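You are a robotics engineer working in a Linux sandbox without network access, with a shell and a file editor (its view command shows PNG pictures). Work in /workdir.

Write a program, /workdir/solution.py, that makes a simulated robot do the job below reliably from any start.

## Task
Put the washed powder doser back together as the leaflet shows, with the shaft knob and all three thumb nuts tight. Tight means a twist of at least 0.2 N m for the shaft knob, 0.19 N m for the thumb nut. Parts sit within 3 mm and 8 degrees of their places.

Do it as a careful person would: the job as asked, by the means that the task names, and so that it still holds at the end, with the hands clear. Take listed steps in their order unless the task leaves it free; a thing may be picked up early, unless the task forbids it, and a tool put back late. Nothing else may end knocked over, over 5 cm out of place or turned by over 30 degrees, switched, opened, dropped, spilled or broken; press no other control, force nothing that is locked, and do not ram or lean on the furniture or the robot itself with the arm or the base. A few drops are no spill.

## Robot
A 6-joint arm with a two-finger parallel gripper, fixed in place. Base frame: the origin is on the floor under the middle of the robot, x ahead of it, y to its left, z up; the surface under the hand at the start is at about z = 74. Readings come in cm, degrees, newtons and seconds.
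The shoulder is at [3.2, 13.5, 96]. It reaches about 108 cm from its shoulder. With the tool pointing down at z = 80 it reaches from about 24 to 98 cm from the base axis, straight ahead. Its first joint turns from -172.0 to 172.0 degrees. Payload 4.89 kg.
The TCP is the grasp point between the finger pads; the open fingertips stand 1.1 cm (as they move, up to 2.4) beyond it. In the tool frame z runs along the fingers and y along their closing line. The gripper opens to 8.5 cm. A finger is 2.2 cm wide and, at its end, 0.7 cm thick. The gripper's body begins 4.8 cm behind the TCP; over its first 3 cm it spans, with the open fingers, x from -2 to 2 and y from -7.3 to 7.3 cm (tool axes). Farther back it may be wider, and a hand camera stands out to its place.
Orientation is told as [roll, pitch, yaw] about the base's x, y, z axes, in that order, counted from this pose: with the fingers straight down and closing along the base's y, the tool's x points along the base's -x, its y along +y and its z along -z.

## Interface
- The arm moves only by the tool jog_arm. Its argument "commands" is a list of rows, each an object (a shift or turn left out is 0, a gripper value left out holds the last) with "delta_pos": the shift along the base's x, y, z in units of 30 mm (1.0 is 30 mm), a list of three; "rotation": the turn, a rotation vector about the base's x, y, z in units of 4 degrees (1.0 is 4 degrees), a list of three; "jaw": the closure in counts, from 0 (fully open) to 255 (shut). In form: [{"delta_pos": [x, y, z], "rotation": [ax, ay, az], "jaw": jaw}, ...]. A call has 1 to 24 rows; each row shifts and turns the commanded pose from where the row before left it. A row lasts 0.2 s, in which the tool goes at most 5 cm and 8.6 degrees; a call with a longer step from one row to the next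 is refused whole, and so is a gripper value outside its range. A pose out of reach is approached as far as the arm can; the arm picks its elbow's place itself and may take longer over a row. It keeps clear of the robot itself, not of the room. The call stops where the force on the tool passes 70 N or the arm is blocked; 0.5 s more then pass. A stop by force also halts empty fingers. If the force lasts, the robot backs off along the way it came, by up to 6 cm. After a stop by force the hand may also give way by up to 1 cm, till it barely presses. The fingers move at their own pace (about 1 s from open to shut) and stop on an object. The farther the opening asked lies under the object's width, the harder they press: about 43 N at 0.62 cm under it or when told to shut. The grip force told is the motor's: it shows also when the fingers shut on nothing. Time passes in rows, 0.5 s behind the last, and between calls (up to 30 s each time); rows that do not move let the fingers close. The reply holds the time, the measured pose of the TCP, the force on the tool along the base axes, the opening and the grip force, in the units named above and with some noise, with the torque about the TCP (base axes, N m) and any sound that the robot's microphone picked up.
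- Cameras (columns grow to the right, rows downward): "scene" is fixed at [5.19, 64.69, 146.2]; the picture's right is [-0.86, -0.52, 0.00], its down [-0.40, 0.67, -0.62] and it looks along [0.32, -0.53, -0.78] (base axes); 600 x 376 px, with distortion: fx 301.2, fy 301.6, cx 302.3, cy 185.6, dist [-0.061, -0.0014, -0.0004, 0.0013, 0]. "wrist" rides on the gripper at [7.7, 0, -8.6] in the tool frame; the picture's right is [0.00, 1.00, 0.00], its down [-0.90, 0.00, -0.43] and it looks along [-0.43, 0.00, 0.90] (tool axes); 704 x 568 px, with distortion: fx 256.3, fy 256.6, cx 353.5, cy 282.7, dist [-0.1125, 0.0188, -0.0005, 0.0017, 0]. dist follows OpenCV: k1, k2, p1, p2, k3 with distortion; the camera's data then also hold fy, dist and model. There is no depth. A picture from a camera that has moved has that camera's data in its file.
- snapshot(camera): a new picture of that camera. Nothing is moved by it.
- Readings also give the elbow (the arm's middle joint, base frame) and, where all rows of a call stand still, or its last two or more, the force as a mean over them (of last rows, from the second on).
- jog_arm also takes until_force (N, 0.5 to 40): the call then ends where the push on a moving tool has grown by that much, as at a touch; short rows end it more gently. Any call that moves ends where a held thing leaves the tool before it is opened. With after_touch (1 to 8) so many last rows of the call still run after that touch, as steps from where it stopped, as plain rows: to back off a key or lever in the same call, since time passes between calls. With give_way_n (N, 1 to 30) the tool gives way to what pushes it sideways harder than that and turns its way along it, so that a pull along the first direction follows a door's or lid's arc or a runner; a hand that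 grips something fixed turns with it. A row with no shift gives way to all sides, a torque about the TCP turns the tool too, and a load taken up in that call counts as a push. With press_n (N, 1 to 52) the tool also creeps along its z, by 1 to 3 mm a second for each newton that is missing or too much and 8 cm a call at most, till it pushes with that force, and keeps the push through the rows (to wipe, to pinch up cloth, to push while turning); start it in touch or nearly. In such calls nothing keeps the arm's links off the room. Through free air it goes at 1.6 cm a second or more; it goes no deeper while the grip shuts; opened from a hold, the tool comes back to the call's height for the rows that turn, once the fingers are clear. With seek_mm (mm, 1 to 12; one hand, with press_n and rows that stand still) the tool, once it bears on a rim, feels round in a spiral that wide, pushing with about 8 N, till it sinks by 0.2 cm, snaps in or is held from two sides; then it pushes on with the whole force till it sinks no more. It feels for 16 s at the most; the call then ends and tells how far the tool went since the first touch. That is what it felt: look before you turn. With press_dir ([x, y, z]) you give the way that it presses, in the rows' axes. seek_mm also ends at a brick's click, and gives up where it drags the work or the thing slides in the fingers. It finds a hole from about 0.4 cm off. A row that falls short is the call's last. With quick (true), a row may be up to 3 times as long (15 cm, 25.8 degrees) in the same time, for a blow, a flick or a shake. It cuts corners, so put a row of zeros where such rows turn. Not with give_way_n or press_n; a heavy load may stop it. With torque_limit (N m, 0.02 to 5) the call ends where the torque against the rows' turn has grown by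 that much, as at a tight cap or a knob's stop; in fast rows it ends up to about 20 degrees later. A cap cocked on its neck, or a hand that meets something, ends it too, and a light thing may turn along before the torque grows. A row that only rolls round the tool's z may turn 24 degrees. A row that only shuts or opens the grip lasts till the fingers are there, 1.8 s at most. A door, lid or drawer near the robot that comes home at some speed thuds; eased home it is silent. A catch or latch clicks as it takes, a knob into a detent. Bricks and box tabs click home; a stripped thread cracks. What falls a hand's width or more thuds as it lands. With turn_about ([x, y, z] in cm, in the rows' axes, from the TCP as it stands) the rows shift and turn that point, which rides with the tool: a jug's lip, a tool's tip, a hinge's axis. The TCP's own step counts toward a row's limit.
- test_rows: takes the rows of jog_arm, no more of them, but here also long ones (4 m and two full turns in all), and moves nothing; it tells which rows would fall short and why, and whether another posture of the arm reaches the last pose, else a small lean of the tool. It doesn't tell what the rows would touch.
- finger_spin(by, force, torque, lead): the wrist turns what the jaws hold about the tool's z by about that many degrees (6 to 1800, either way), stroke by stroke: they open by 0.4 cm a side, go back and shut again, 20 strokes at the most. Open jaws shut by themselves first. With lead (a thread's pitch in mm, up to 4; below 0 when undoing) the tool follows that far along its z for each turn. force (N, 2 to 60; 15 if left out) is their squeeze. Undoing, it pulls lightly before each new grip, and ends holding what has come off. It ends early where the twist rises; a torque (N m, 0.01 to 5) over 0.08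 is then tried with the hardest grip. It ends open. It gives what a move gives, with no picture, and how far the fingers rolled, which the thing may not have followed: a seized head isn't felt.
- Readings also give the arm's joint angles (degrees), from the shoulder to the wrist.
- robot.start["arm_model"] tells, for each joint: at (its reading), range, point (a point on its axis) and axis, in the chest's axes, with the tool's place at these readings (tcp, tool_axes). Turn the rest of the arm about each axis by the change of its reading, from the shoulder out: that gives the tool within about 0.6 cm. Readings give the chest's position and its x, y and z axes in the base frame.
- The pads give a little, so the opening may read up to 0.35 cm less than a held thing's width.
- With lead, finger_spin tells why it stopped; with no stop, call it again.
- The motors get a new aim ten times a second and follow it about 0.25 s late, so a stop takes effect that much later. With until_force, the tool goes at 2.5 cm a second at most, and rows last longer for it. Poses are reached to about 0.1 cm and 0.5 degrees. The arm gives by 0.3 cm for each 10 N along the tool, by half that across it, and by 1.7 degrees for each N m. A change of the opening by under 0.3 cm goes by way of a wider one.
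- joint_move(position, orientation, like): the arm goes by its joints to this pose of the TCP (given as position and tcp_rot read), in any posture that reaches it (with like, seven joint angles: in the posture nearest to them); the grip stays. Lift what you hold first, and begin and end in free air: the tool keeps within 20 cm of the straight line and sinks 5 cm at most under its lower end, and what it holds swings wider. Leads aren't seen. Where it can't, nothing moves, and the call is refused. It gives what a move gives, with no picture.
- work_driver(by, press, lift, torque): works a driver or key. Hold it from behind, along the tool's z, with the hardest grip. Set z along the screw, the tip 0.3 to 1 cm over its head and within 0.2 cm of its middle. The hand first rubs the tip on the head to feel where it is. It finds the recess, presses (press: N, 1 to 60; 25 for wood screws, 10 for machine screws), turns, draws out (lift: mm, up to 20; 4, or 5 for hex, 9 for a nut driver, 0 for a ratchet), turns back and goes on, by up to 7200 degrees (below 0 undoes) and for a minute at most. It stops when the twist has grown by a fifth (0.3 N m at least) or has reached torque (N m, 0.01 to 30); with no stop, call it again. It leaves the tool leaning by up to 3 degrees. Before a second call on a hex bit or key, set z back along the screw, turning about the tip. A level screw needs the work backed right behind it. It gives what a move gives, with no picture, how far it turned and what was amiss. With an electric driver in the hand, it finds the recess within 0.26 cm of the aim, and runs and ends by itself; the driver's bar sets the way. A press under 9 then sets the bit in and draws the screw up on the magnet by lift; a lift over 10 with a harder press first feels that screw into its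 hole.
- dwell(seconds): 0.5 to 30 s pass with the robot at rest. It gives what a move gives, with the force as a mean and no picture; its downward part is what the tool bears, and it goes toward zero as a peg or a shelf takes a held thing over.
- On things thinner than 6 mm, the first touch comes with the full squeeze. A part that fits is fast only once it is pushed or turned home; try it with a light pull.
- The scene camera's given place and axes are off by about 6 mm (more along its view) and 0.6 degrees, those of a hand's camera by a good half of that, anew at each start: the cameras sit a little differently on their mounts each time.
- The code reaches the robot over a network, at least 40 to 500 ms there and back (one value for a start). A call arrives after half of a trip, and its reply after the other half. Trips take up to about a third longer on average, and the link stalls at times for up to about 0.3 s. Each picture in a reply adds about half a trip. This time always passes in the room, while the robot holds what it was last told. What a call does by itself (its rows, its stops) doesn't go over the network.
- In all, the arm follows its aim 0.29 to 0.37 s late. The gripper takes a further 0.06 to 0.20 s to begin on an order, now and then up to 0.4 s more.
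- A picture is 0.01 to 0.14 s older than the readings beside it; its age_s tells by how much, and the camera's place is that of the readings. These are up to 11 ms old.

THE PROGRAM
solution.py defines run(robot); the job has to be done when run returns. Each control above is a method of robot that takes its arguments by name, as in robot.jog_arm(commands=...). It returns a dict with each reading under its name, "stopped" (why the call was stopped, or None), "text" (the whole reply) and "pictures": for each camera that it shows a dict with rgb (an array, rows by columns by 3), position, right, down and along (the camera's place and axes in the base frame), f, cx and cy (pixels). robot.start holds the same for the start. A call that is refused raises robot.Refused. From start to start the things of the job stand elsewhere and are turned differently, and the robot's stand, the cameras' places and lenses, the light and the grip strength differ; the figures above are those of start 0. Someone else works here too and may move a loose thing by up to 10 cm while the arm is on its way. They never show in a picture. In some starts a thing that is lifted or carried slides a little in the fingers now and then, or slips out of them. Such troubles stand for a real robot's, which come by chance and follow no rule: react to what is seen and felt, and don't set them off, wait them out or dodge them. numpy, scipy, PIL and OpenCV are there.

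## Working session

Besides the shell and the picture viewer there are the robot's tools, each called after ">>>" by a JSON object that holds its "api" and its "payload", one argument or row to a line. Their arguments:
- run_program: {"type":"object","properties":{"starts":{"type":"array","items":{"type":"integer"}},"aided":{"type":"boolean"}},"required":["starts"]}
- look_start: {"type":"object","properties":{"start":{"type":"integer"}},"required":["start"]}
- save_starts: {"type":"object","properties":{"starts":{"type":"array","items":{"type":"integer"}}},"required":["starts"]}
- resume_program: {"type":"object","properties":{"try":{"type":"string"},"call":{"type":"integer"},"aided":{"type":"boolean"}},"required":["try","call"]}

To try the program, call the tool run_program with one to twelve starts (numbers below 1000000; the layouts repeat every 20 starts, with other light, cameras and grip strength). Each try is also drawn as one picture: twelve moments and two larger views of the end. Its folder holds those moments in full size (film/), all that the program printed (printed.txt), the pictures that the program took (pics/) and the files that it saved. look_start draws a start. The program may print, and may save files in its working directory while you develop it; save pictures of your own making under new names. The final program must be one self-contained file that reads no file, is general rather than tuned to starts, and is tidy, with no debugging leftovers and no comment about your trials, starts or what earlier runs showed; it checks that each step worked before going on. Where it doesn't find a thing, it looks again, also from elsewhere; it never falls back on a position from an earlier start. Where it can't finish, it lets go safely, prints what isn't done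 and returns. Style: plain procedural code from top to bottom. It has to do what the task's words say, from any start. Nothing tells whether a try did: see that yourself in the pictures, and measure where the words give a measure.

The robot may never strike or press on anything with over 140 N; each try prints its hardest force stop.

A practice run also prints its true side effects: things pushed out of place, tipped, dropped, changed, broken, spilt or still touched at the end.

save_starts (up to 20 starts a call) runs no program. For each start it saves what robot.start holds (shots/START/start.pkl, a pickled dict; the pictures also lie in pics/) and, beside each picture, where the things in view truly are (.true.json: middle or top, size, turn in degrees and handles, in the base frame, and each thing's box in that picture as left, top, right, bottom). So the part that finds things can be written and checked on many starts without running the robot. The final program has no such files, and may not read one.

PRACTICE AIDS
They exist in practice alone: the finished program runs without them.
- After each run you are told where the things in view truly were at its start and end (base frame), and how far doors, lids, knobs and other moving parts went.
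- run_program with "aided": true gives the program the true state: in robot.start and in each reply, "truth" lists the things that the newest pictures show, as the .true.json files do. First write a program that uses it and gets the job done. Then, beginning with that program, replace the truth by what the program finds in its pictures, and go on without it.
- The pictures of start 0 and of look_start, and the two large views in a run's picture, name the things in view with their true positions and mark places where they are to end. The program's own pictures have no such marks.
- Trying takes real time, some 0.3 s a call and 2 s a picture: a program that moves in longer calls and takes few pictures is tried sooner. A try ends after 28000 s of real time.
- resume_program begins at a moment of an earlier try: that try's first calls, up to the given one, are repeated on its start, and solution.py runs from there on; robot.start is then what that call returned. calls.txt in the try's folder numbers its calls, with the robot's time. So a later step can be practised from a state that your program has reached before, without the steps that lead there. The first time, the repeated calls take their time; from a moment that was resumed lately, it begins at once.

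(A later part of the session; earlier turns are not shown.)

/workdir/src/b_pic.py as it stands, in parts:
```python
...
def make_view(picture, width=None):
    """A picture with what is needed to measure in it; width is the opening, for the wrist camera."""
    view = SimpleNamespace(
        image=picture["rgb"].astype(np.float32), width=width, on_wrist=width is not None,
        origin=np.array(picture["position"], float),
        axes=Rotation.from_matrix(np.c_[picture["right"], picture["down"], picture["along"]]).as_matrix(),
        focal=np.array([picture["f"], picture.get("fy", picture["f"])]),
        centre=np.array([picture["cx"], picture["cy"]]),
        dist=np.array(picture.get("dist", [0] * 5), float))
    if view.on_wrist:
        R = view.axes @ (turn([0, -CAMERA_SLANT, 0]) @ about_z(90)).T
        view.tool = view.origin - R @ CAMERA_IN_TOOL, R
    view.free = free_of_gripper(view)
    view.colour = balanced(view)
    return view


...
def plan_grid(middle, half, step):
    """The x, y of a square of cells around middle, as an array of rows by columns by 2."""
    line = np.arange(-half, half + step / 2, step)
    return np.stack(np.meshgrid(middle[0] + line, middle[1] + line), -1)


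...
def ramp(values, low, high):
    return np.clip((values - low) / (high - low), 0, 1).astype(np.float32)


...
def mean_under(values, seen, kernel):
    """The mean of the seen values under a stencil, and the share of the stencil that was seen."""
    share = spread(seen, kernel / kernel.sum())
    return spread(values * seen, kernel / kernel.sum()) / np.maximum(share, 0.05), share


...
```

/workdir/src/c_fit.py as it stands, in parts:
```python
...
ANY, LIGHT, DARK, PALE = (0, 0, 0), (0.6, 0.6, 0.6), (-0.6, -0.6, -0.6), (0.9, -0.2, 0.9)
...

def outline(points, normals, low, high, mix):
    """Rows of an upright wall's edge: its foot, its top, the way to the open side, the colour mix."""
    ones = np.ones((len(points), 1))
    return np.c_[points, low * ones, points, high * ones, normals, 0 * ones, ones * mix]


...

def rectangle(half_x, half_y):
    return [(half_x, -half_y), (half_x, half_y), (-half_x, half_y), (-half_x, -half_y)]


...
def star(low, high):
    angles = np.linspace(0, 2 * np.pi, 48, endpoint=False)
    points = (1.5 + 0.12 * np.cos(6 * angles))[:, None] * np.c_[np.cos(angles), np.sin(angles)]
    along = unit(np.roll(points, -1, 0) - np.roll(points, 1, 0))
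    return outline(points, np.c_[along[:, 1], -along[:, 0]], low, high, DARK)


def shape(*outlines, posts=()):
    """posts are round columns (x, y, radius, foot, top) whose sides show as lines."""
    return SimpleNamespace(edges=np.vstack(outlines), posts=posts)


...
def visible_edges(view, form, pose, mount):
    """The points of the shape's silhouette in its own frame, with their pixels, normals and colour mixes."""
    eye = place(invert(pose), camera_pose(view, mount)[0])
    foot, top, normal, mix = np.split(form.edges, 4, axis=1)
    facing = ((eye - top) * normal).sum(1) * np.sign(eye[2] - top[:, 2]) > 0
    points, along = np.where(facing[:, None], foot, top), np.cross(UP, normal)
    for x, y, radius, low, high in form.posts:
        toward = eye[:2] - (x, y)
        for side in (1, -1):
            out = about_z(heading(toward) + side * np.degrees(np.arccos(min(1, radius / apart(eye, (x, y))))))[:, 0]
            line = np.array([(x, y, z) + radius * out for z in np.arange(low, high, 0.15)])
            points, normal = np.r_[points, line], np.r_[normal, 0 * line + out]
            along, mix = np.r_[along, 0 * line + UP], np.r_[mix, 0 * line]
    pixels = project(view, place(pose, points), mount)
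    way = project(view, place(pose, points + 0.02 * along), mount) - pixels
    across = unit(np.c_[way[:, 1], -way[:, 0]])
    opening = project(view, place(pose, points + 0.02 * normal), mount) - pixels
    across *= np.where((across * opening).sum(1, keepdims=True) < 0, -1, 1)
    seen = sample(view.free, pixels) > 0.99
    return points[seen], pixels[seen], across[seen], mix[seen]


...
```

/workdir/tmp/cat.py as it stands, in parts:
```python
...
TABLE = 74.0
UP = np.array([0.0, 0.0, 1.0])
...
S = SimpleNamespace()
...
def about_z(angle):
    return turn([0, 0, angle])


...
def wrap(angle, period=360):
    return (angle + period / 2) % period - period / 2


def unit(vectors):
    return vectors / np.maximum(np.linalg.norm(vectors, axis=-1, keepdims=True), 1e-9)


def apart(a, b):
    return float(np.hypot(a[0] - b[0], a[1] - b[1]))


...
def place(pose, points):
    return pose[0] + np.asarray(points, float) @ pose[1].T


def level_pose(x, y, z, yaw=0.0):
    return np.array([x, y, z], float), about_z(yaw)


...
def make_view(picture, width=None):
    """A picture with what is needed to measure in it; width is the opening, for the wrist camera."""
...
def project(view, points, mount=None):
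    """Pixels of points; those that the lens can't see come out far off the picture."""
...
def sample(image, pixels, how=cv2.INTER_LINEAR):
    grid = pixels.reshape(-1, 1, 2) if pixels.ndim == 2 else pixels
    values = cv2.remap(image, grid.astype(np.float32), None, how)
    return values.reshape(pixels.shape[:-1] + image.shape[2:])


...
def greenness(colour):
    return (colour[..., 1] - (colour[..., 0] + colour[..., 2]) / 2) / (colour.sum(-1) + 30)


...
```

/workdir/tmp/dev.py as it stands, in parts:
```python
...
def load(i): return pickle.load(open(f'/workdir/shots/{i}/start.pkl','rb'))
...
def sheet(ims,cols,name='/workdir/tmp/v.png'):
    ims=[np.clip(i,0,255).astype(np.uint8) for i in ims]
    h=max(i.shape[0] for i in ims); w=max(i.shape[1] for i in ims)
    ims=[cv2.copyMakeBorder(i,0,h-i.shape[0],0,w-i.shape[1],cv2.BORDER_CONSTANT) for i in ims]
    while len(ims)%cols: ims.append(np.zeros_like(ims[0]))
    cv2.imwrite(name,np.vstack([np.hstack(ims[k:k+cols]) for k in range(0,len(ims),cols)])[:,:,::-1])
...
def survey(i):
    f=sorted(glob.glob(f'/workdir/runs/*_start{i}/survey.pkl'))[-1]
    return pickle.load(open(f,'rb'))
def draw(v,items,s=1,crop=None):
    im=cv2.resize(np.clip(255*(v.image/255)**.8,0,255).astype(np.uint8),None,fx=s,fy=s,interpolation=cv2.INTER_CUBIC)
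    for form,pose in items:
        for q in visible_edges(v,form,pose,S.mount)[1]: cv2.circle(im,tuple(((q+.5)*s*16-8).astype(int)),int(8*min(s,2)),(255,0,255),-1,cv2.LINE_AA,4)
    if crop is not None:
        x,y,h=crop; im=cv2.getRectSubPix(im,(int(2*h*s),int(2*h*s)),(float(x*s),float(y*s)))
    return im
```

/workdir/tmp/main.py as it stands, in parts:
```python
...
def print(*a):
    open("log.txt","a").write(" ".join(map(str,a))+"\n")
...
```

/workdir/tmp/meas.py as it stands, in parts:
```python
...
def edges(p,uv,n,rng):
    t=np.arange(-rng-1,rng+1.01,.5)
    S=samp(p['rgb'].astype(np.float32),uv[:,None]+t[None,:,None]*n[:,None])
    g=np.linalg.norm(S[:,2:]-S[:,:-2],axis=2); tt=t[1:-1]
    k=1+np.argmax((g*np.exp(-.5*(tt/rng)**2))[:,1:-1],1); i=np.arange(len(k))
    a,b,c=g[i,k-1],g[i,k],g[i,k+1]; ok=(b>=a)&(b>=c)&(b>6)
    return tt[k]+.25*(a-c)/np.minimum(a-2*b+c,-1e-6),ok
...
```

View /workdir/tmp/v.png

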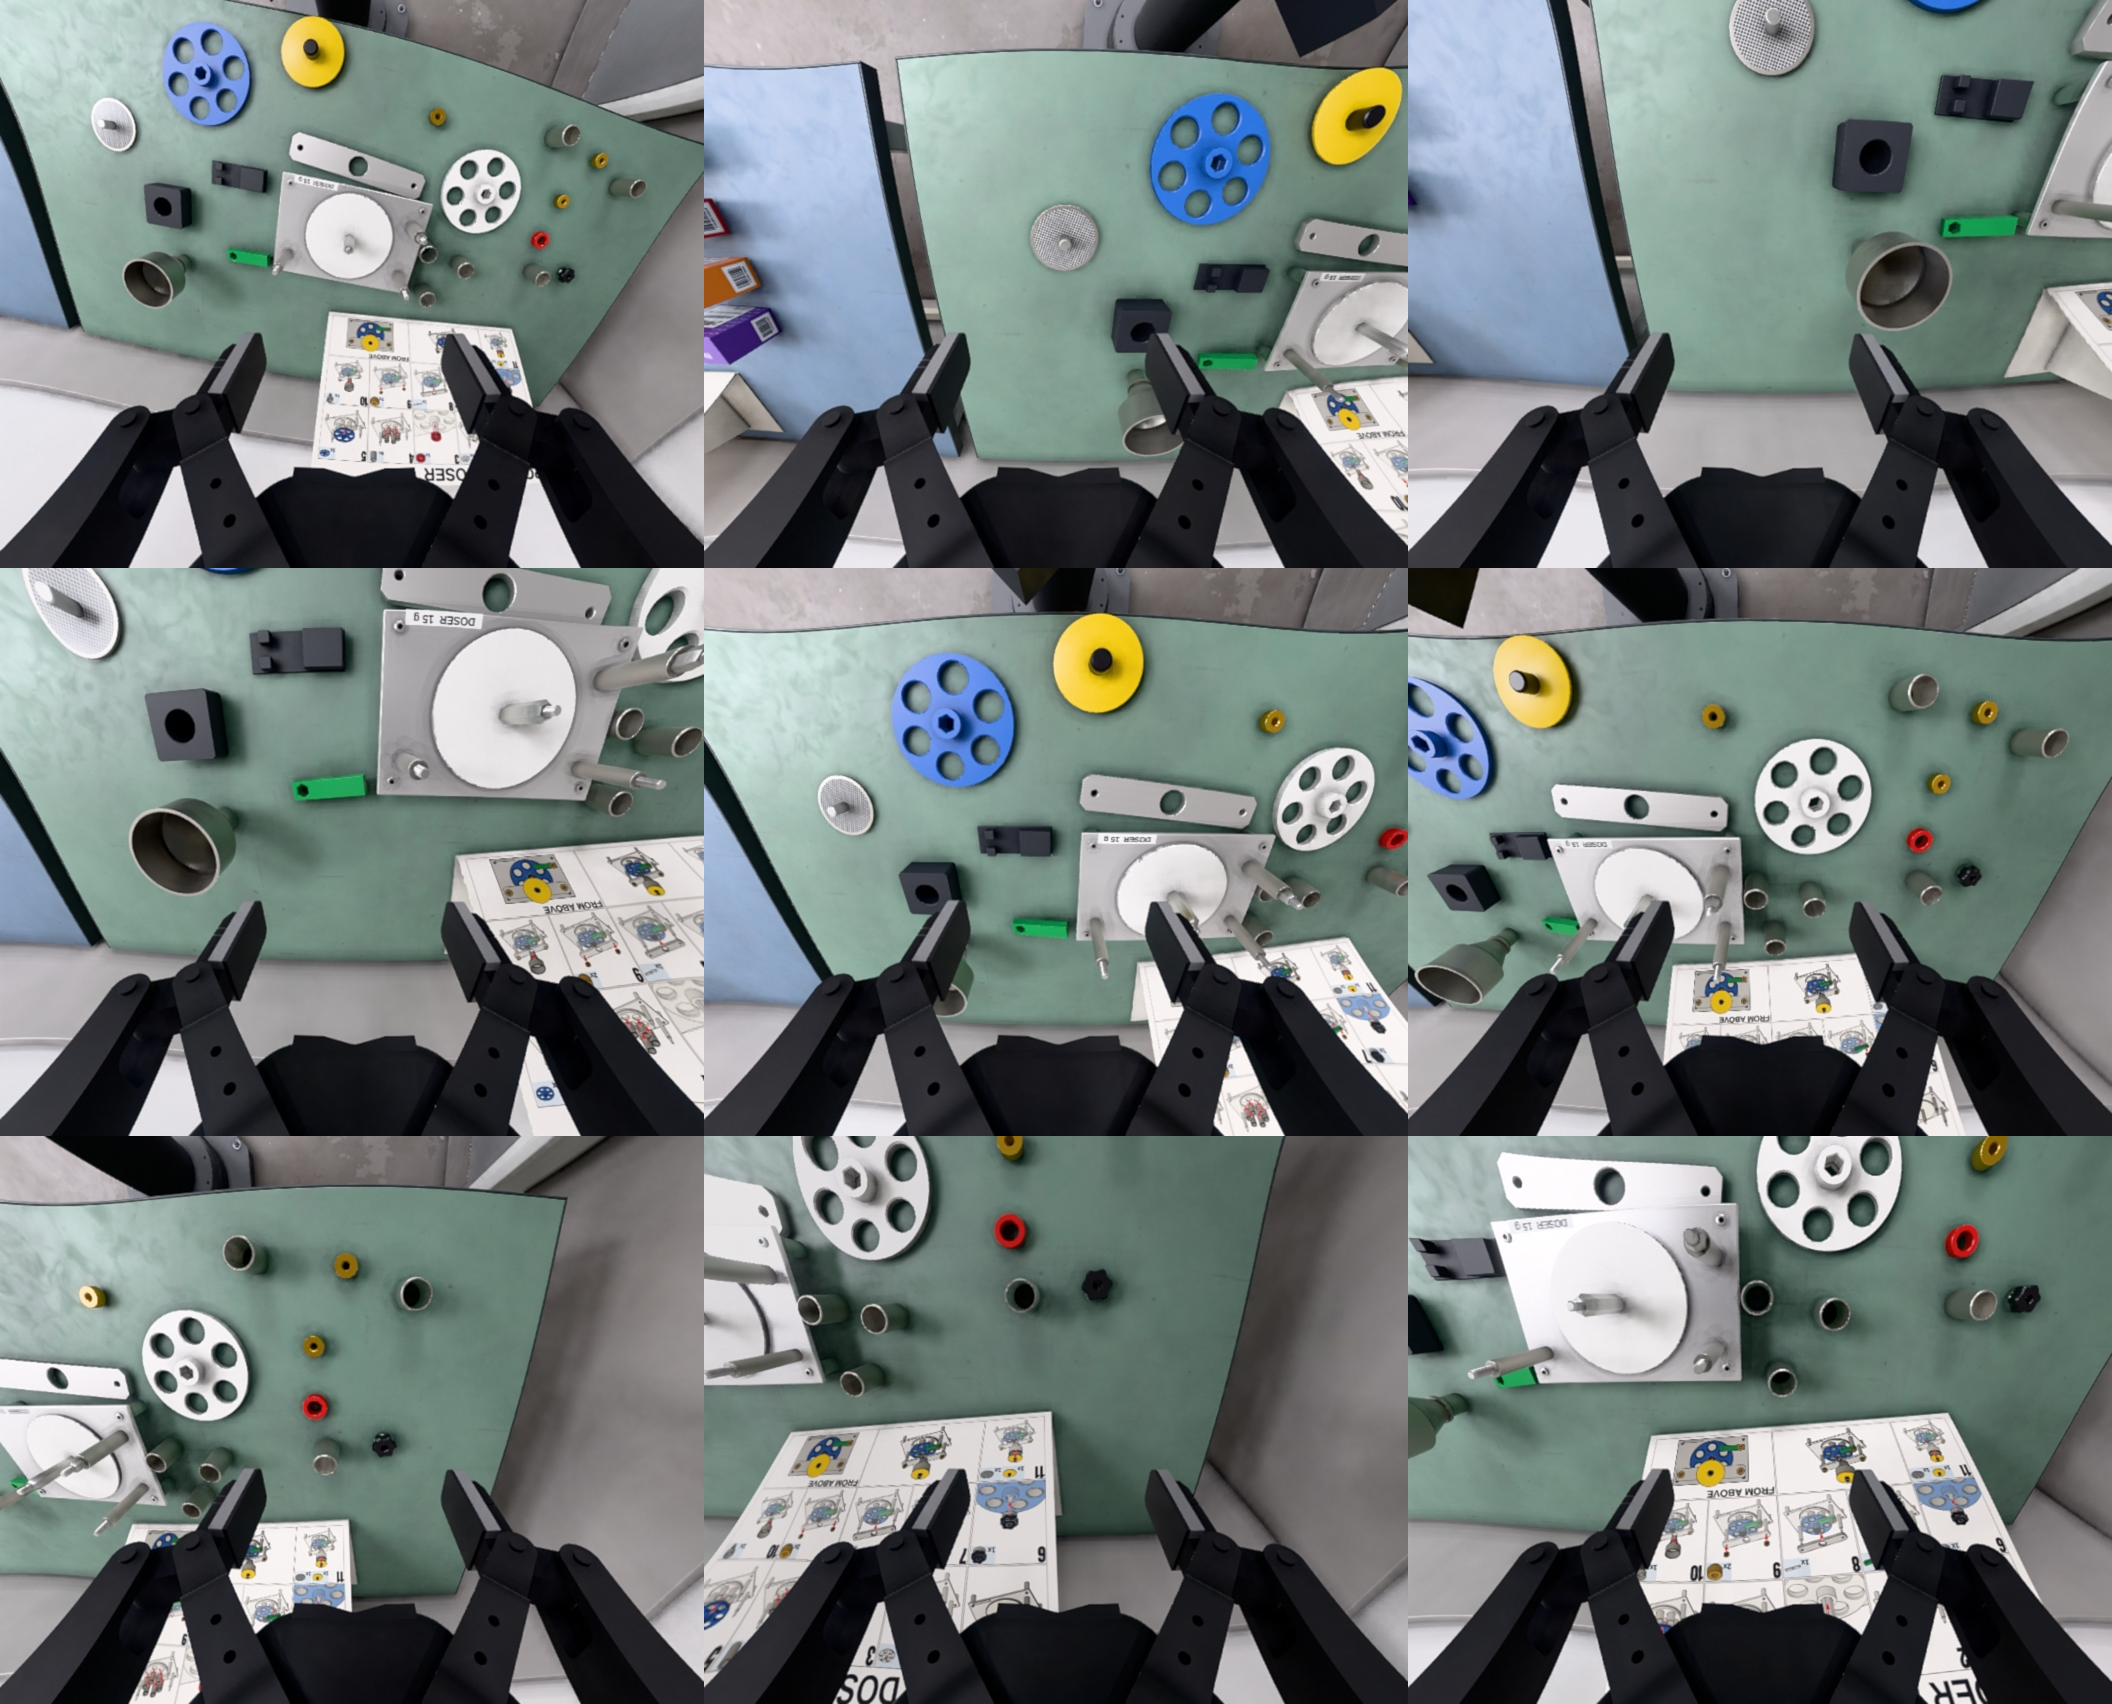

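```bash
cd /workdir && cat >> tmp/dev.py <<'E'
CAL=pickle.load(open('/workdir/tmp/cal.pkl','rb'))
NAMES={'white dosing disc':'white disc','blue dosing disc':'blue disc','dosing sleeve':'sleeve','spacer ring':'ring','powder wiper':'wiper','hopper bridge':'bridge','steel hopper':'hopper','lump screen':'screen','hopper lid':'lid','shaft knob':'knob','thumb nut':'nut'}
def setup(i):
    base,out=survey(i)
    S.base,S.mount=CAL[i]; S.calibrated=True
    views=[make_view(o['pic'],o['r']['width']) for o in out]
    seen={}
    for o in out:
        for t in o['truth'] or []:
            if t['name'] in NAMES: seen[(t['name'],round(t['centre'][0]),round(t['centre'][1]))]=t
    return views,list(seen.values())
E
cat > tmp/t2.py <<'E'
exec(open('/workdir/tmp/dev.py').read())
spec={'white disc':(2.4,1.0),'blue disc':(2.4,.8),'ring':(1.3,1.2),'nut':(0.85,1.6),'knob':(1.0,2.2),'lid':(3.5,.95),'screen':(2.8,.3),'sleeve':(1.5,4.6),'hopper':(4.5,11.3),'wiper':(0.5,2.0),'bridge':(1.9,1.0)}
acc={k:[] for k in spec}; acc['table']=[]
for i in CAL:
    views,T=setup(i)
    print(i,len(T),[ (NAMES[t['name']]) for t in T if NAMES[t['name']]=='nut'])
    for t in T:
        k=NAMES[t['name']]; r,z=spec[k]
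        a=np.linspace(0,6.28,12)
        z0=t['foot_top_z'][0]+z if k!='wiper' else t['centre'][2]+1
        P=np.c_[t['centre'][0]+r*np.cos(a),t['centre'][1]+r*np.sin(a),a*0+z0]
        for v in views[:9]:
            px=project(v,P)
            if (sample(v.free,px)>.99).all(): acc[k].append(np.median(sample(v.colour,px),0))
for k,c in acc.items():
    if not c: continue
    c=np.array(c,np.float32); hsv=cv2.cvtColor(c[None]/255,cv2.COLOR_RGB2HSV)[0]
    print(k,len(c),'rgb',np.median(c,0).round(),'H',np.percentile((hsv[:,0]+30)%360-30,[2,10,50,90,98]).round(),'S',np.percentile(hsv[:,1],[2,10,50,90,98]).round(2),'V',np.percentile(hsv[:,2]*255,[2,10,50,90,98]).round(),'g',np.percentile(greenness(c),[2,50,98]).round(3))
E
python3 tmp/t2.py
```

```text
0 16 ['nut']
1 16 ['nut']
2 16 ['nut']
7 16 ['nut']
8 16 ['nut']
9 16 ['nut']
12 16 ['nut']
13 16 ['nut']
15 16 ['nut']
18 0 []
white disc 40 rgb [187. 195. 174.] H [61. 67. 81. 90. 92.] S [0.08 0.1  0.11 0.11 0.12] V [174. 184. 195. 214. 222.] g [0.012 0.024 0.029]
blue disc 35 rgb [ 55.  95. 151.] H [210. 210. 214. 216. 218.] S [0.31 0.37 0.63 0.87 0.89] V [121. 130. 151. 181. 202.] g [-0.024 -0.015  0.003]
ring 48 rgb [166.  31.  23.] H [ 1.  2.  3.  5. 14.] S [0.5  0.79 0.86 0.91 0.93] V [124. 143. 166. 186. 191.] g [-0.31  -0.255 -0.062]
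nut 43 rgb [130. 109.  15.] H [44. 45. 47. 49. 73.] S [0.15 0.8  0.88 0.96 0.97] V [104. 117. 130. 156. 174.] g [0.027 0.118 0.132]
knob 36 rgb [19. 18. 16.] H [  5.  27.  45. 258. 311.] S [0.04 0.07 0.2  0.42 0.48] V [14. 15. 20. 27. 29.] g [-0.026  0.005  0.037]
lid 25 rgb [212. 196.  52.] H [49. 50. 52. 54. 55.] S [0.54 0.58 0.77 0.86 0.91] V [167. 180. 212. 239. 242.] g [0.075 0.122 0.171]
screen 37 rgb [128. 134. 121.] H [ 58.  77.  94. 103. 108.] S [0.07 0.08 0.09 0.1  0.17] V [ 72. 108. 134. 179. 217.] g [0.015 0.024 0.029]
sleeve 261 rgb [ 95. 103.  85.] H [ 69.  77.  88. 101. 106.] S [0.14 0.16 0.18 0.2  0.22] V [ 80.  88. 103. 120. 135.] g [0.028 0.044 0.062]
hopper 25 rgb [121. 131. 111.] H [ 73.  75.  84.  96. 111.] S [0.11 0.14 0.15 0.17 0.17] V [100. 103. 131. 162. 202.] g [0.029 0.035 0.042]
wiper 58 rgb [ 21. 133.  61.] H [ 99. 131. 140. 143. 144.] S [0.19 0.42 0.83 0.92 0.94] V [ 62. 102. 133. 162. 247.] g [0.051 0.366 0.434]
bridge 43 rgb [170. 180. 162.] H [ 68.  72.  80.  94. 102.] S [0.05 0.09 0.11 0.12 0.12] V [121. 142. 180. 249. 282.] g [0.01  0.023 0.029]
```

```bash
cd /workdir && python3 - <<'E'
s=open('src/c_fit.py').read()
a=s.index('def outline('); b=s.index('def rectangle(')
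s=s[:a]+'''def wall_edges(points, normals, low, high, mix):
    """The top and foot of an upright wall, in rows: a point, the normals of its two faces, the colour mix."""
    ones = np.ones((len(points), 1))
    return np.r_[np.c_[points, high * ones, normals, 0 * ones, ones * UP, ones * mix],
                 np.c_[points, low * ones, normals, 0 * ones, -ones * UP, ones * mix]]


def circle(radius, low, high, mix, at=(0, 0), hole=False):
    angles = np.linspace(0, 2 * np.pi, int(16 + 11 * radius), endpoint=False)
    normals = np.c_[np.cos(angles), np.sin(angles)]
    return wall_edges(at + radius * normals, -normals if hole else normals, low, high, mix)


def polygon(corners, low, high, mix, hole=False, gap=0.5):
    corners, rows = np.array(corners, float), []
    sides = np.roll(corners, -1, 0) - corners
    normals = unit(sides[:, ::-1] * [1, -1]) * (-1 if hole else 1)
    for corner, side, normal, before in zip(corners, sides, normals, np.roll(normals, 1, 0)):
        count = max(2, int(np.linalg.norm(side) / gap))
        steps = (np.arange(count)[:, None] + 1) / (count + 1)
        rows.append(wall_edges(corner + steps * side, np.tile(normal, (count, 1)), low, high, mix))
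        if not hole:
            rows += [np.r_[corner, z, normal, 0, before, 0, mix] for z in np.arange(low + gap, high - gap / 2, gap)]
    return np.vstack(rows)


'''+s[b:]
s=s.replace('return outline(points, np.c_[along','return wall_edges(points, np.c_[along')
a=s.index('    foot, top, normal, mix = np.split'); b=s.index('    for x, y, radius, low, high in form.posts')
s=s[:a]+'''    points, first, second, _ = np.split(form.edges, 4, axis=1)
    grazing = ((eye - points) * first).sum(1) * ((eye - points) * second).sum(1) < 0
    points, first, second, mix = np.split(form.edges[grazing], 4, axis=1)
    normal, along = first + second, unit(np.cross(first, second))
'''+s[b:]
open('src/c_fit.py','w').write(s)
E
cat > src/d_find.py <<'E'
# ---------------------------------------------------------------- finding the parts

def hue_band(low, high, least):
    def measure(colour):
        hue, saturation, value = np.moveaxis(cv2.cvtColor(colour, cv2.COLOR_RGB2HSV), -1, 0)
        inside = np.abs(wrap(hue - (low + high) / 2)) < (high - low) / 2
        return inside * ramp(saturation, least - 0.1, least + 0.1) * ramp(value, 30, 50)
    return measure


def black_colour(colour):
    return ramp(colour.max(-1), 55, 35)


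def bright_line(colour):
    light = np.log(colour[..., 0] + colour[..., 2] + 30)
    return ramp(light - cv2.GaussianBlur(light, (0, 0), 2.5), 0, 0.15)


COLOURS = {"table": table_colour, "pale": pale_colour, "black": black_colour, "line": bright_line,
           "blue": hue_band(195, 235, 0.25), "red": hue_band(-20, 20, 0.45),
           "yellow": hue_band(30, 65, 0.38), "green": hue_band(122, 160, 0.5)}

# For each round part: its colour, and the height and radii of a ring that has this colour all round.
RINGS = {"lid": ("yellow", 0.95, 2.5, 4.5), "blue disc": ("blue", 0.8, 6.5, 7.1),
         "white disc": ("pale", 1.0, 6.5, 7.1), "hopper": ("line", 11.55, 4.3, 4.7),
         "screen": ("pale", 0.3, 2.0, 4.1), "ring": ("red", 1.2, 1.0, 1.55), "nut": ("yellow", 1.5, 0.5, 1.15),
         "sleeve": ("line", 4.6, 1.38, 1.62), "knob": ("black", 2.0, 0.5, 1.35)}


def behind_doser(view):
    hidden = np.zeros(view.free.shape, np.uint8)
    rim = polygon(rectangle(8.6, 12.6), 3.0, 4.0, ANY)[:, :3]
    pixels = project(view, place(S.base, rim))
    cv2.fillConvexPoly(hidden, cv2.convexHull(pixels.astype(np.int32)), 1)
    return hidden


def fused(views, grid, z, colour):
    """How much each cell of the level z has this colour, over all views, and where any of them shows it."""
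    points = np.dstack([grid, np.full(grid.shape[:2], z)])
    total = weight = 0
    for view in views:
        if colour not in view.maps:
            view.maps[colour] = COLOURS[colour](view.colour).astype(np.float32)
        if "open" not in view.maps:
            view.maps["open"] = view.free * (1 - behind_doser(view))
        pixels = project(view, points)
        nearness = (30 / np.linalg.norm(points - view.origin, axis=-1)) ** 3
        share = (sample(view.maps["open"], pixels) > 0.99) * nearness
        total, weight = total + sample(view.maps[colour], pixels) * share, weight + share
    return total / np.maximum(weight, 1e-6), weight > 0


def peaks_of(score, grid, least, spacing, most=12):
    score, found = score.copy(), []
    while len(found) < most and score.max() > least:
        cell = np.unravel_index(score.argmax(), score.shape)
        found.append((float(score[cell]), cell))
        score[np.linalg.norm(grid - grid[cell], axis=-1) < spacing] = 0
    return found


def on_green(views, grid, radius):
    """Near 1 where a thing of this radius would be surrounded by the table."""
    step = grid[0, 1, 0] - grid[0, 0, 0]
    table, seen = fused(views, grid, TABLE, "table")
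    far = np.linalg.norm(plan_grid((0, 0), radius + 4, step), axis=-1)
    return ramp(mean_under(table, seen, (far > radius + 0.5) & (far < radius + 4))[0], 0.2, 0.4)


def spot_round(kind, views, middle, half):
    colour, height, inner, outer = RINGS[kind]
    step = 0.15 if colour == "line" else 0.25
    grid = plan_grid(middle, half, step)
    values, seen = fused(views, grid, TABLE + height, colour)
    stencil = plan_grid((0, 0), step * round((outer + 1.6) / step), step)
    far, sector = np.linalg.norm(stencil, axis=-1), np.degrees(np.arctan2(stencil[..., 1], stencil[..., 0])) // 60
    band = (far >= inner) & (far <= outer)
    sixths = np.sort([mean_under(values, seen, band & (sector == k))[0] for k in range(-3, 3)], axis=0)
    beside, _ = mean_under(values, seen, (far > outer + 0.5) & (far < outer + 1.5))
    score = (sixths[:3].mean(0) - beside) * on_green(views, grid, outer)
    return [(value, level_pose(*grid[cell], TABLE)) for value, cell in peaks_of(score, grid, 0.1, outer)]


def spot_bar(colour, height, half_length, half_width, views, middle, half):
    step = half_width / 5
    grid = plan_grid(middle, half, step)
    values, seen = fused(views, grid, TABLE + height, colour)
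    stencil = plan_grid((0, 0), step * round((half_length + 2) / step), step)
    scores = []
    for yaw in range(0, 180, 4):
        u, v = np.moveaxis(np.abs(stencil @ about_z(yaw)[:2, :2]), -1, 0)
        outside = np.maximum(u - half_length, v - half_width)
        inside, share = mean_under(values, seen, outside < 0)
        beside, _ = mean_under(values, seen, (outside > 0.2) & (outside < 1.4))
        scores.append((inside - beside) * ramp(share, 0.1, 0.6))
    score, turned = np.max(scores, 0) * on_green(views, grid, half_length / 2), np.argmax(scores, 0)
    return [(value, level_pose(*grid[cell], TABLE, 4 * turned[cell]))
            for value, cell in peaks_of(score, grid, 0.1, half_length, 4)]


def spot(kind, views, middle, half):
    """Rough places where a part of this kind seems to stand, the likeliest first, each with its score."""
    if kind == "bridge":
        return spot_bar("pale", 1.0, 11.6, 2.2, views, middle, half)
    if kind == "wiper":
        return spot_bar("green", 2.0, 4.35, 1.1, views, middle, half)
    return spot_round(kind, views, middle, half)


E
sed -i 's/on_wrist=width is not None,/on_wrist=width is not None, maps={},/' src/b_pic.py
cat > tmp/t3.py <<'E'
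exec(open('/workdir/tmp/dev.py').read())
kinds=['lid','blue disc','white disc','hopper','screen','bridge','wiper','ring','nut','sleeve','knob']
for i in map(int,sys.argv[1:]):
    views,T=setup(i)
    print('start',i)
    for k in kinds:
        t0=time.time()
        c=spot(k,views,S.base[0],66)
        s=''
        for sc,p in c[:9]:
            d,n=min((apart(p[0],t['centre']),NAMES[t['name']]) for t in T)
            s+=f' {sc:.2f}'+(f'(OK{d:.1f})' if n==k and d<1.5 else f'[{n} {d:.0f}]')
        print(f'  {k:10s} {time.time()-t0:.1f}s',s)
E
(python3 tmp/t3.py 0 1 2 7 > tmp/o1.txt &  python3 tmp/t3.py 8 9 12 13 15 > tmp/o2.txt; wait); cat tmp/o1.txt tmp/o2.txt
```

```text
start 0
  lid        3.3s  0.89(OK0.2)
  blue disc  2.3s  0.92(OK0.2)
  white disc 2.5s  0.92(OK0.1) 0.30[blue disc 0] 0.22[sleeve 15] 0.11[sleeve 18]
  hopper     6.8s  0.59(OK0.1) 0.35[white disc 3] 0.25[white disc 7] 0.14[blue disc 3]
  screen     2.4s  0.92(OK0.1) 0.39[sleeve 17] 0.36[sleeve 41] 0.30[white disc 0] 0.28[sleeve 13] 0.27[white disc 4] 0.27[white disc 4] 0.26[white disc 4] 0.26[white disc 4]
  bridge     7.1s  0.83(OK0.2) 0.45[sleeve 10] 0.43[white disc 8] 0.41[bridge 12]
  wiper      18.0s  0.74(OK0.2) 0.32[wiper 4] 0.25[wiper 4]
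  ring       2.4s  0.96(OK0.1)
  nut        2.4s  0.97(OK0.1) 0.96[sleeve 7] 0.90[bridge 13] 0.38[lid 4] 0.37[lid 3] 0.37[lid 4] 0.36[lid 4] 0.34[lid 4] 0.34[lid 3]
  sleeve     8.6s  0.78(OK0.0) 0.76(OK0.1) 0.70(OK0.1) 0.69(OK0.1) 0.68(OK0.1) 0.52(OK0.1) 0.23[knob 0] 0.23[screen 20] 0.23[screen 21]
  knob       2.7s  0.89(OK0.2) 0.50[screen 25] 0.50[wiper 3] 0.40[screen 47] 0.39[wiper 13] 0.36[lid 8] 0.33[wiper 12] 0.32[wiper 2] 0.32[wiper 5]
start 1
  lid        2.5s  0.82(OK0.2)
  blue disc  2.0s  0.95(OK0.1)
  white disc 2.5s  0.87(OK0.1) 0.39[blue disc 0] 0.20[knob 16] 0.18[lid 16] 0.14[sleeve 12] 0.11[wiper 41]
  hopper     5.8s  0.37[white disc 3] 0.25[white disc 6] 0.24(OK0.7) 0.16[blue disc 4] 0.11[blue disc 7]
  screen     2.4s  0.78(OK0.4) 0.40[sleeve 8] 0.32[knob 14] 0.31[lid 16] 0.30[white disc 0] 0.25[white disc 5] 0.25[screen 41] 0.23[white disc 4] 0.23[white disc 4]
  bridge     7.4s  0.78(OK0.3) 0.53[lid 13] 0.47[knob 11] 0.43[lid 21]
  wiper      18.1s  0.72(OK0.1) 0.25[wiper 4] 0.25[wiper 4]
  ring       2.5s  0.91(OK0.2)
  nut        2.4s  0.97(OK0.0) 0.88[sleeve 6] 0.82[white disc 14] 0.36[lid 3] 0.35[lid 4] 0.34[lid 4] 0.34[lid 3] 0.34[lid 3] 0.32[lid 4]
  sleeve     6.9s  0.70(OK0.2) 0.68(OK0.1) 0.66(OK0.2) 0.66(OK0.1) 0.64(OK0.0) 0.64(OK0.1) 0.24[white disc 5] 0.17[white disc 5] 0.16[white disc 6]
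  knob       2.6s  0.85(OK0.1) 0.48[sleeve 1] 0.40[lid 17] 0.37[lid 19] 0.32[sleeve 2] 0.32[hopper 4] 0.30[sleeve 2] 0.30[lid 15] 0.30[blue disc 12]
start 2
  lid        2.6s  0.78(OK0.5)
  blue disc  2.1s  0.98(OK0.1)
  white disc 2.5s  0.76(OK0.2) 0.23[blue disc 0] 0.20[lid 21] 0.15[hopper 35] 0.13[sleeve 16] 0.12[sleeve 15] 0.10[sleeve 12]
  hopper     5.8s  0.57(OK0.1) 0.22[white disc 2] 0.19[blue disc 3] 0.16[white disc 4] 0.12[blue disc 7]
  screen     2.4s  0.83(OK0.2) 0.35[lid 22] 0.34[sleeve 16] 0.27[white disc 0] 0.27[bridge 8] 0.27[hopper 38] 0.26[knob 15] 0.25[sleeve 10] 0.24[lid 19]
  bridge     7.3s  0.80(OK0.2) 0.50[lid 22] 0.43[lid 28] 0.39[wiper 9]
  wiper      18.2s  0.74(OK0.2) 0.38[wiper 4] 0.28[wiper 5]
  ring       2.4s  0.97(OK0.3)
  nut        2.3s  0.94[sleeve 7] 0.90(OK0.0) 0.68[wiper 12] 0.37[lid 3] 0.36[lid 3] 0.34[lid 3] 0.33[lid 4] 0.32[lid 4] 0.31[lid 4]
  sleeve     6.5s  0.71(OK0.1) 0.69(OK0.1) 0.68(OK0.1) 0.67(OK0.0) 0.62(OK0.1) 0.51(OK0.1) 0.19[ring 2] 0.17[white disc 5] 0.16[white disc 4]
  knob       2.6s  0.82(OK0.1) 0.40[sleeve 0] 0.38[sleeve 0] 0.37[lid 24] 0.35[hopper 12] 0.34[blue disc 14] 0.34[sleeve 0] 0.33[lid 26] 0.32[screen 14]
start 7
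  lid        2.6s  0.89(OK0.2)
  blue disc  2.1s  0.89(OK0.1)
  white disc 2.4s  0.84(OK0.1) 0.39[blue disc 0] 0.20[screen 28] 0.19[sleeve 22]
  hopper     5.6s  0.59(OK0.1) 0.33[white disc 4] 0.21[white disc 7] 0.15[blue disc 4]
  screen     2.3s  0.81(OK0.1) 0.38[sleeve 19] 0.33[screen 27] 0.31[white disc 0] 0.28[sleeve 19] 0.27[white disc 4] 0.26[bridge 8] 0.25[white disc 4] 0.24[white disc 4]
  bridge     7.1s  0.80(OK0.2) 0.47[screen 24] 0.43[sleeve 15] 0.41[screen 27]
  wiper      17.3s  0.68(OK0.1) 0.50[wiper 4] 0.30[wiper 4]
  ring       2.3s  0.91(OK0.0)
  nut        2.3s  0.98[sleeve 8] 0.97[ring 8] 0.89(OK0.2) 0.44[lid 3] 0.41[lid 3] 0.37[lid 3] 0.37[lid 3] 0.33[lid 4] 0.31[lid 4]
  sleeve     6.3s  0.75(OK0.1) 0.71(OK0.1) 0.66(OK0.1) 0.66(OK0.2) 0.65(OK0.2) 0.52(OK0.1) 0.18[white disc 5] 0.18[hopper 29] 0.15[hopper 30]
  knob       2.5s  0.87(OK0.1) 0.46[sleeve 0] 0.38[hopper 9] 0.36[lid 0] 0.33[screen 27] 0.31[blue disc 14] 0.31[sleeve 5] 0.30[hopper 13] 0.29[hopper 11]
start 8
  lid        3.2s  0.95(OK0.1)
  blue disc  2.3s  0.98(OK0.2)
  white disc 2.5s  0.95(OK0.2) 0.27[blue disc 0] 0.21[lid 22] 0.15[ring 21] 0.12[lid 18] 0.12[sleeve 12]
  hopper     6.7s  0.66(OK0.2) 0.33[white disc 2] 0.21[white disc 7] 0.19[blue disc 1]
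  screen     2.4s  0.91(OK0.2) 0.40[sleeve 10] 0.34[screen 22] 0.32[white disc 0] 0.30[ring 22] 0.28[white disc 4] 0.27[ring 11] 0.26[white disc 4] 0.25[white disc 4]
  bridge     7.1s  0.87(OK0.2) 0.55[bridge 12] 0.48[screen 20] 0.46[ring 14]
  wiper      18.3s  0.70(OK0.7) 0.33[wiper 4] 0.26[wiper 5]
  ring       2.4s  0.88(OK0.4)
  nut        2.3s  0.97(OK0.2) 0.96[sleeve 9] 0.93[sleeve 6] 0.38[lid 3] 0.37[lid 4] 0.37[lid 4] 0.36[lid 3] 0.35[lid 3] 0.35[lid 3]
  sleeve     8.6s  0.82(OK0.1) 0.80(OK0.0) 0.76(OK0.1) 0.74(OK0.0) 0.71(OK0.0) 0.56(OK0.0) 0.24[knob 1] 0.18[white disc 5] 0.18[lid 1]
  knob       2.8s  0.91(OK0.3) 0.50[sleeve 0] 0.50[wiper 2] 0.42[wiper 14] 0.38[wiper 2] 0.35[wiper 1] 0.35[wiper 12] 0.35[hopper 43] 0.33[wiper 18]
start 9
  lid        2.5s  0.89(OK0.2)
  blue disc  2.1s  0.96(OK0.2)
  white disc 2.5s  0.92(OK0.2) 0.28[blue disc 0] 0.22[lid 27] 0.15[sleeve 20] 0.12[sleeve 14] 0.10[sleeve 32] 0.10[nut 16]
  hopper     5.7s  0.52(OK0.1) 0.31[white disc 3] 0.24[knob 6] 0.17[blue disc 0]
  screen     2.3s  0.91(OK0.3) 0.37[sleeve 11] 0.34[lid 29] 0.30[white disc 0] 0.28[sleeve 23] 0.28[white disc 4] 0.25[nut 13] 0.25[sleeve 19] 0.24[white disc 4]
  bridge     7.3s  0.83(OK0.1) 0.53[sleeve 8] 0.47[lid 26] 0.45[screen 30]
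  wiper      18.1s  0.61(OK0.0) 0.28[wiper 4] 0.24[wiper 4]
  ring       2.5s  0.95(OK0.1)
  nut        2.4s  0.97[knob 10] 0.92[bridge 8] 0.92(OK0.1) 0.37[lid 3] 0.37[lid 4] 0.35[lid 3] 0.34[lid 3] 0.33[lid 3] 0.32[lid 4]
  sleeve     6.7s  0.74(OK0.0) 0.73(OK0.0) 0.69(OK0.0) 0.66(OK0.1) 0.62(OK0.1) 0.45(OK0.1) 0.23[white disc 4] 0.20[knob 1] 0.18[white disc 4]
  knob       2.6s  0.91(OK0.1) 0.41[sleeve 3] 0.40[screen 31] 0.38[wiper 5] 0.38[wiper 2] 0.36[screen 12] 0.35[wiper 9] 0.33[sleeve 0] 0.32[screen 27]
start 12
  lid        2.6s  0.90(OK0.1)
  blue disc  2.1s  0.93(OK0.3)
  white disc 2.5s  0.97(OK0.2) 0.29[blue disc 0] 0.13[sleeve 20] 0.11[hopper 11]
  hopper     5.8s  0.35(OK0.5) 0.26[white disc 3] 0.21[white disc 6] 0.16[white disc 4] 0.15[blue disc 4] 0.14[blue disc 6]
  screen     2.4s  0.88(OK0.2) 0.41[ring 21] 0.32[sleeve 16] 0.31[white disc 4] 0.30[white disc 4] 0.28[white disc 0] 0.26[white disc 4] 0.25[ring 17] 0.24[white disc 4]
  bridge     7.1s  0.81(OK0.2) 0.47[sleeve 19] 0.44[ring 15] 0.39[bridge 12]
  wiper      18.4s  0.65(OK0.2) 0.29[wiper 5] 0.24[wiper 4]
  ring       2.4s  0.91(OK0.1)
  nut        2.2s  0.98[sleeve 7] 0.91(OK0.1) 0.79[ring 7] 0.42[lid 3] 0.39[lid 3] 0.37[lid 4] 0.37[lid 3] 0.35[lid 4] 0.35[lid 3]
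  sleeve     6.5s  0.80(OK0.0) 0.76(OK0.1) 0.75(OK0.1) 0.73(OK0.1) 0.69(OK0.1) 0.57(OK0.1) 0.24[lid 1] 0.23[lid 10] 0.21[white disc 4]
  knob       2.6s  0.91(OK0.2) 0.55[lid 13] 0.35[hopper 41] 0.32[sleeve 2] 0.32[sleeve 1] 0.30[sleeve 1] 0.30[hopper 34] 0.30[wiper 13] 0.28[sleeve 0]
start 13
  lid        2.7s  0.92(OK0.2)
  blue disc  2.1s  0.91(OK0.1)
  white disc 2.5s  0.95(OK0.1) 0.30[blue disc 0] 0.16[knob 18] 0.16[lid 28] 0.11[sleeve 18]
  hopper     5.6s  0.34[white disc 2] 0.28(OK0.2) 0.20[sleeve 6] 0.18[blue disc 3]
  screen     2.3s  0.64(OK0.2) 0.40[knob 34] 0.40[sleeve 17] 0.33[knob 18] 0.33[lid 27] 0.28[white disc 4] 0.27[white disc 4] 0.27[sleeve 13] 0.26[hopper 36]
  bridge     7.1s  0.80(OK0.2) 0.49[knob 11] 0.46[lid 24] 0.45[sleeve 12]
  wiper      18.0s  0.48[wiper 5] 0.46(OK0.2) 0.22[wiper 4] 0.10[sleeve 13]
  ring       2.3s  0.92(OK0.2)
  nut        2.2s  0.97(OK0.1) 0.97[knob 15] 0.96[sleeve 8] 0.40[lid 3] 0.39[lid 4] 0.38[lid 3] 0.38[lid 3] 0.37[lid 3] 0.36[lid 4]
  sleeve     6.4s  0.74(OK0.0) 0.72(OK0.0) 0.72(OK0.1) 0.70(OK0.1) 0.70(OK0.1) 0.66(OK0.0) 0.22[white disc 4] 0.17[white disc 6] 0.16[hopper 24]
  knob       2.5s  0.82(OK0.0) 0.52[lid 23] 0.37[sleeve 3] 0.36[lid 27] 0.36[sleeve 1] 0.33[blue disc 21] 0.29[lid 0] 0.29[sleeve 2] 0.29[sleeve 1]
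start 15
  lid        2.5s  0.89(OK0.2)
  blue disc  2.0s  0.96(OK0.3)
  white disc 2.3s  0.93(OK0.1) 0.31[blue disc 0] 0.20[lid 17] 0.19[sleeve 20] 0.13[sleeve 14]
  hopper     5.1s  0.49(OK0.2) 0.30[white disc 4] 0.28[white disc 5] 0.16[blue disc 4] 0.12[blue disc 7]
  screen     2.1s  0.94(OK0.0) 0.38[sleeve 10] 0.32[sleeve 17] 0.31[lid 17] 0.30[white disc 0] 0.29[white disc 4] 0.26[screen 40] 0.25[sleeve 13] 0.25[white disc 5]
  bridge     7.1s  0.83(OK0.2) 0.47[sleeve 16] 0.44[lid 15] 0.44[lid 24]
  wiper      18.4s  0.62(OK0.0) 0.28[wiper 4] 0.26[wiper 4] 0.10[sleeve 15]
  ring       2.2s  0.93(OK0.1)
  nut        2.2s  0.98(OK0.1) 0.98[knob 6] 0.91[sleeve 7] 0.36[lid 3] 0.36[lid 3] 0.35[lid 3] 0.35[lid 4] 0.35[lid 3] 0.34[lid 3]
  sleeve     6.4s  0.74(OK0.0) 0.73(OK0.1) 0.72(OK0.0) 0.69(OK0.1) 0.64(OK0.1) 0.62(OK0.2) 0.26[white disc 4] 0.24[white disc 5] 0.22[white disc 6]
  knob       2.4s  0.90(OK0.0) 0.52[wiper 6] 0.47[sleeve 0] 0.42[lid 20] 0.38[sleeve 1] 0.36[lid 21] 0.35[wiper 9] 0.35[wiper 15] 0.34[wiper 11]
```

```bash
cd /workdir && cat > tmp/t4.py <<'E'
exec(open('/workdir/tmp/dev.py').read())
ims=[]
for i in (0,8,13,7,1,12):
    views,T=setup(i)
    t=[t for t in T if 'wiper' in t['name']][0]; print(i,t)
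    c=np.array(t['centre'])
    vs=[v for v in views if sample(v.free,project(v,c[None]))[0]>.99]
    vs.sort(key=lambda v:np.linalg.norm(v.origin-c))
    for v in (vs+vs)[:5]:
        px=project(v,c[None])[0]; h=256*6.5/np.linalg.norm(v.origin-c)
        ims.append(cv2.resize(draw(v,[],4,(px[0],px[1],h)),(320,320)))
sheet(ims,5)
E
python3 tmp/t4.py
```

```text
0 {'name': 'powder wiper', 'centre': [51.7, 7.1, 75.6], 'size': [8.7, 2.2, 2.4], 'yaw': 11.0, 'tilt': 5, 'foot_top_z': [74.0, 77.2]}
8 {'name': 'powder wiper', 'centre': [33.6, -45.0, 75.4], 'size': [8.7, 2.2, 2.4], 'yaw': -62.0, 'tilt': 88, 'foot_top_z': [74.0, 76.9]}
13 {'name': 'powder wiper', 'centre': [43.2, -32.8, 75.7], 'size': [8.7, 2.2, 2.4], 'yaw': 41.0, 'tilt': 4, 'foot_top_z': [74.2, 77.2]}
7 {'name': 'powder wiper', 'centre': [45.5, -49.5, 75.1], 'size': [8.7, 2.2, 2.4], 'yaw': 52.0, 'tilt': 13, 'foot_top_z': [72.9, 77.2]}
1 {'name': 'powder wiper', 'centre': [59.8, -50.0, 75.1], 'size': [8.7, 2.2, 2.4], 'yaw': -178.0, 'tilt': 13, 'foot_top_z': [72.9, 77.2]}
12 {'name': 'powder wiper', 'centre': [75.9, 10.9, 75.1], 'size': [8.7, 2.2, 2.4], 'yaw': -4.0, 'tilt': 13, 'foot_top_z': [72.9, 77.2]}
```

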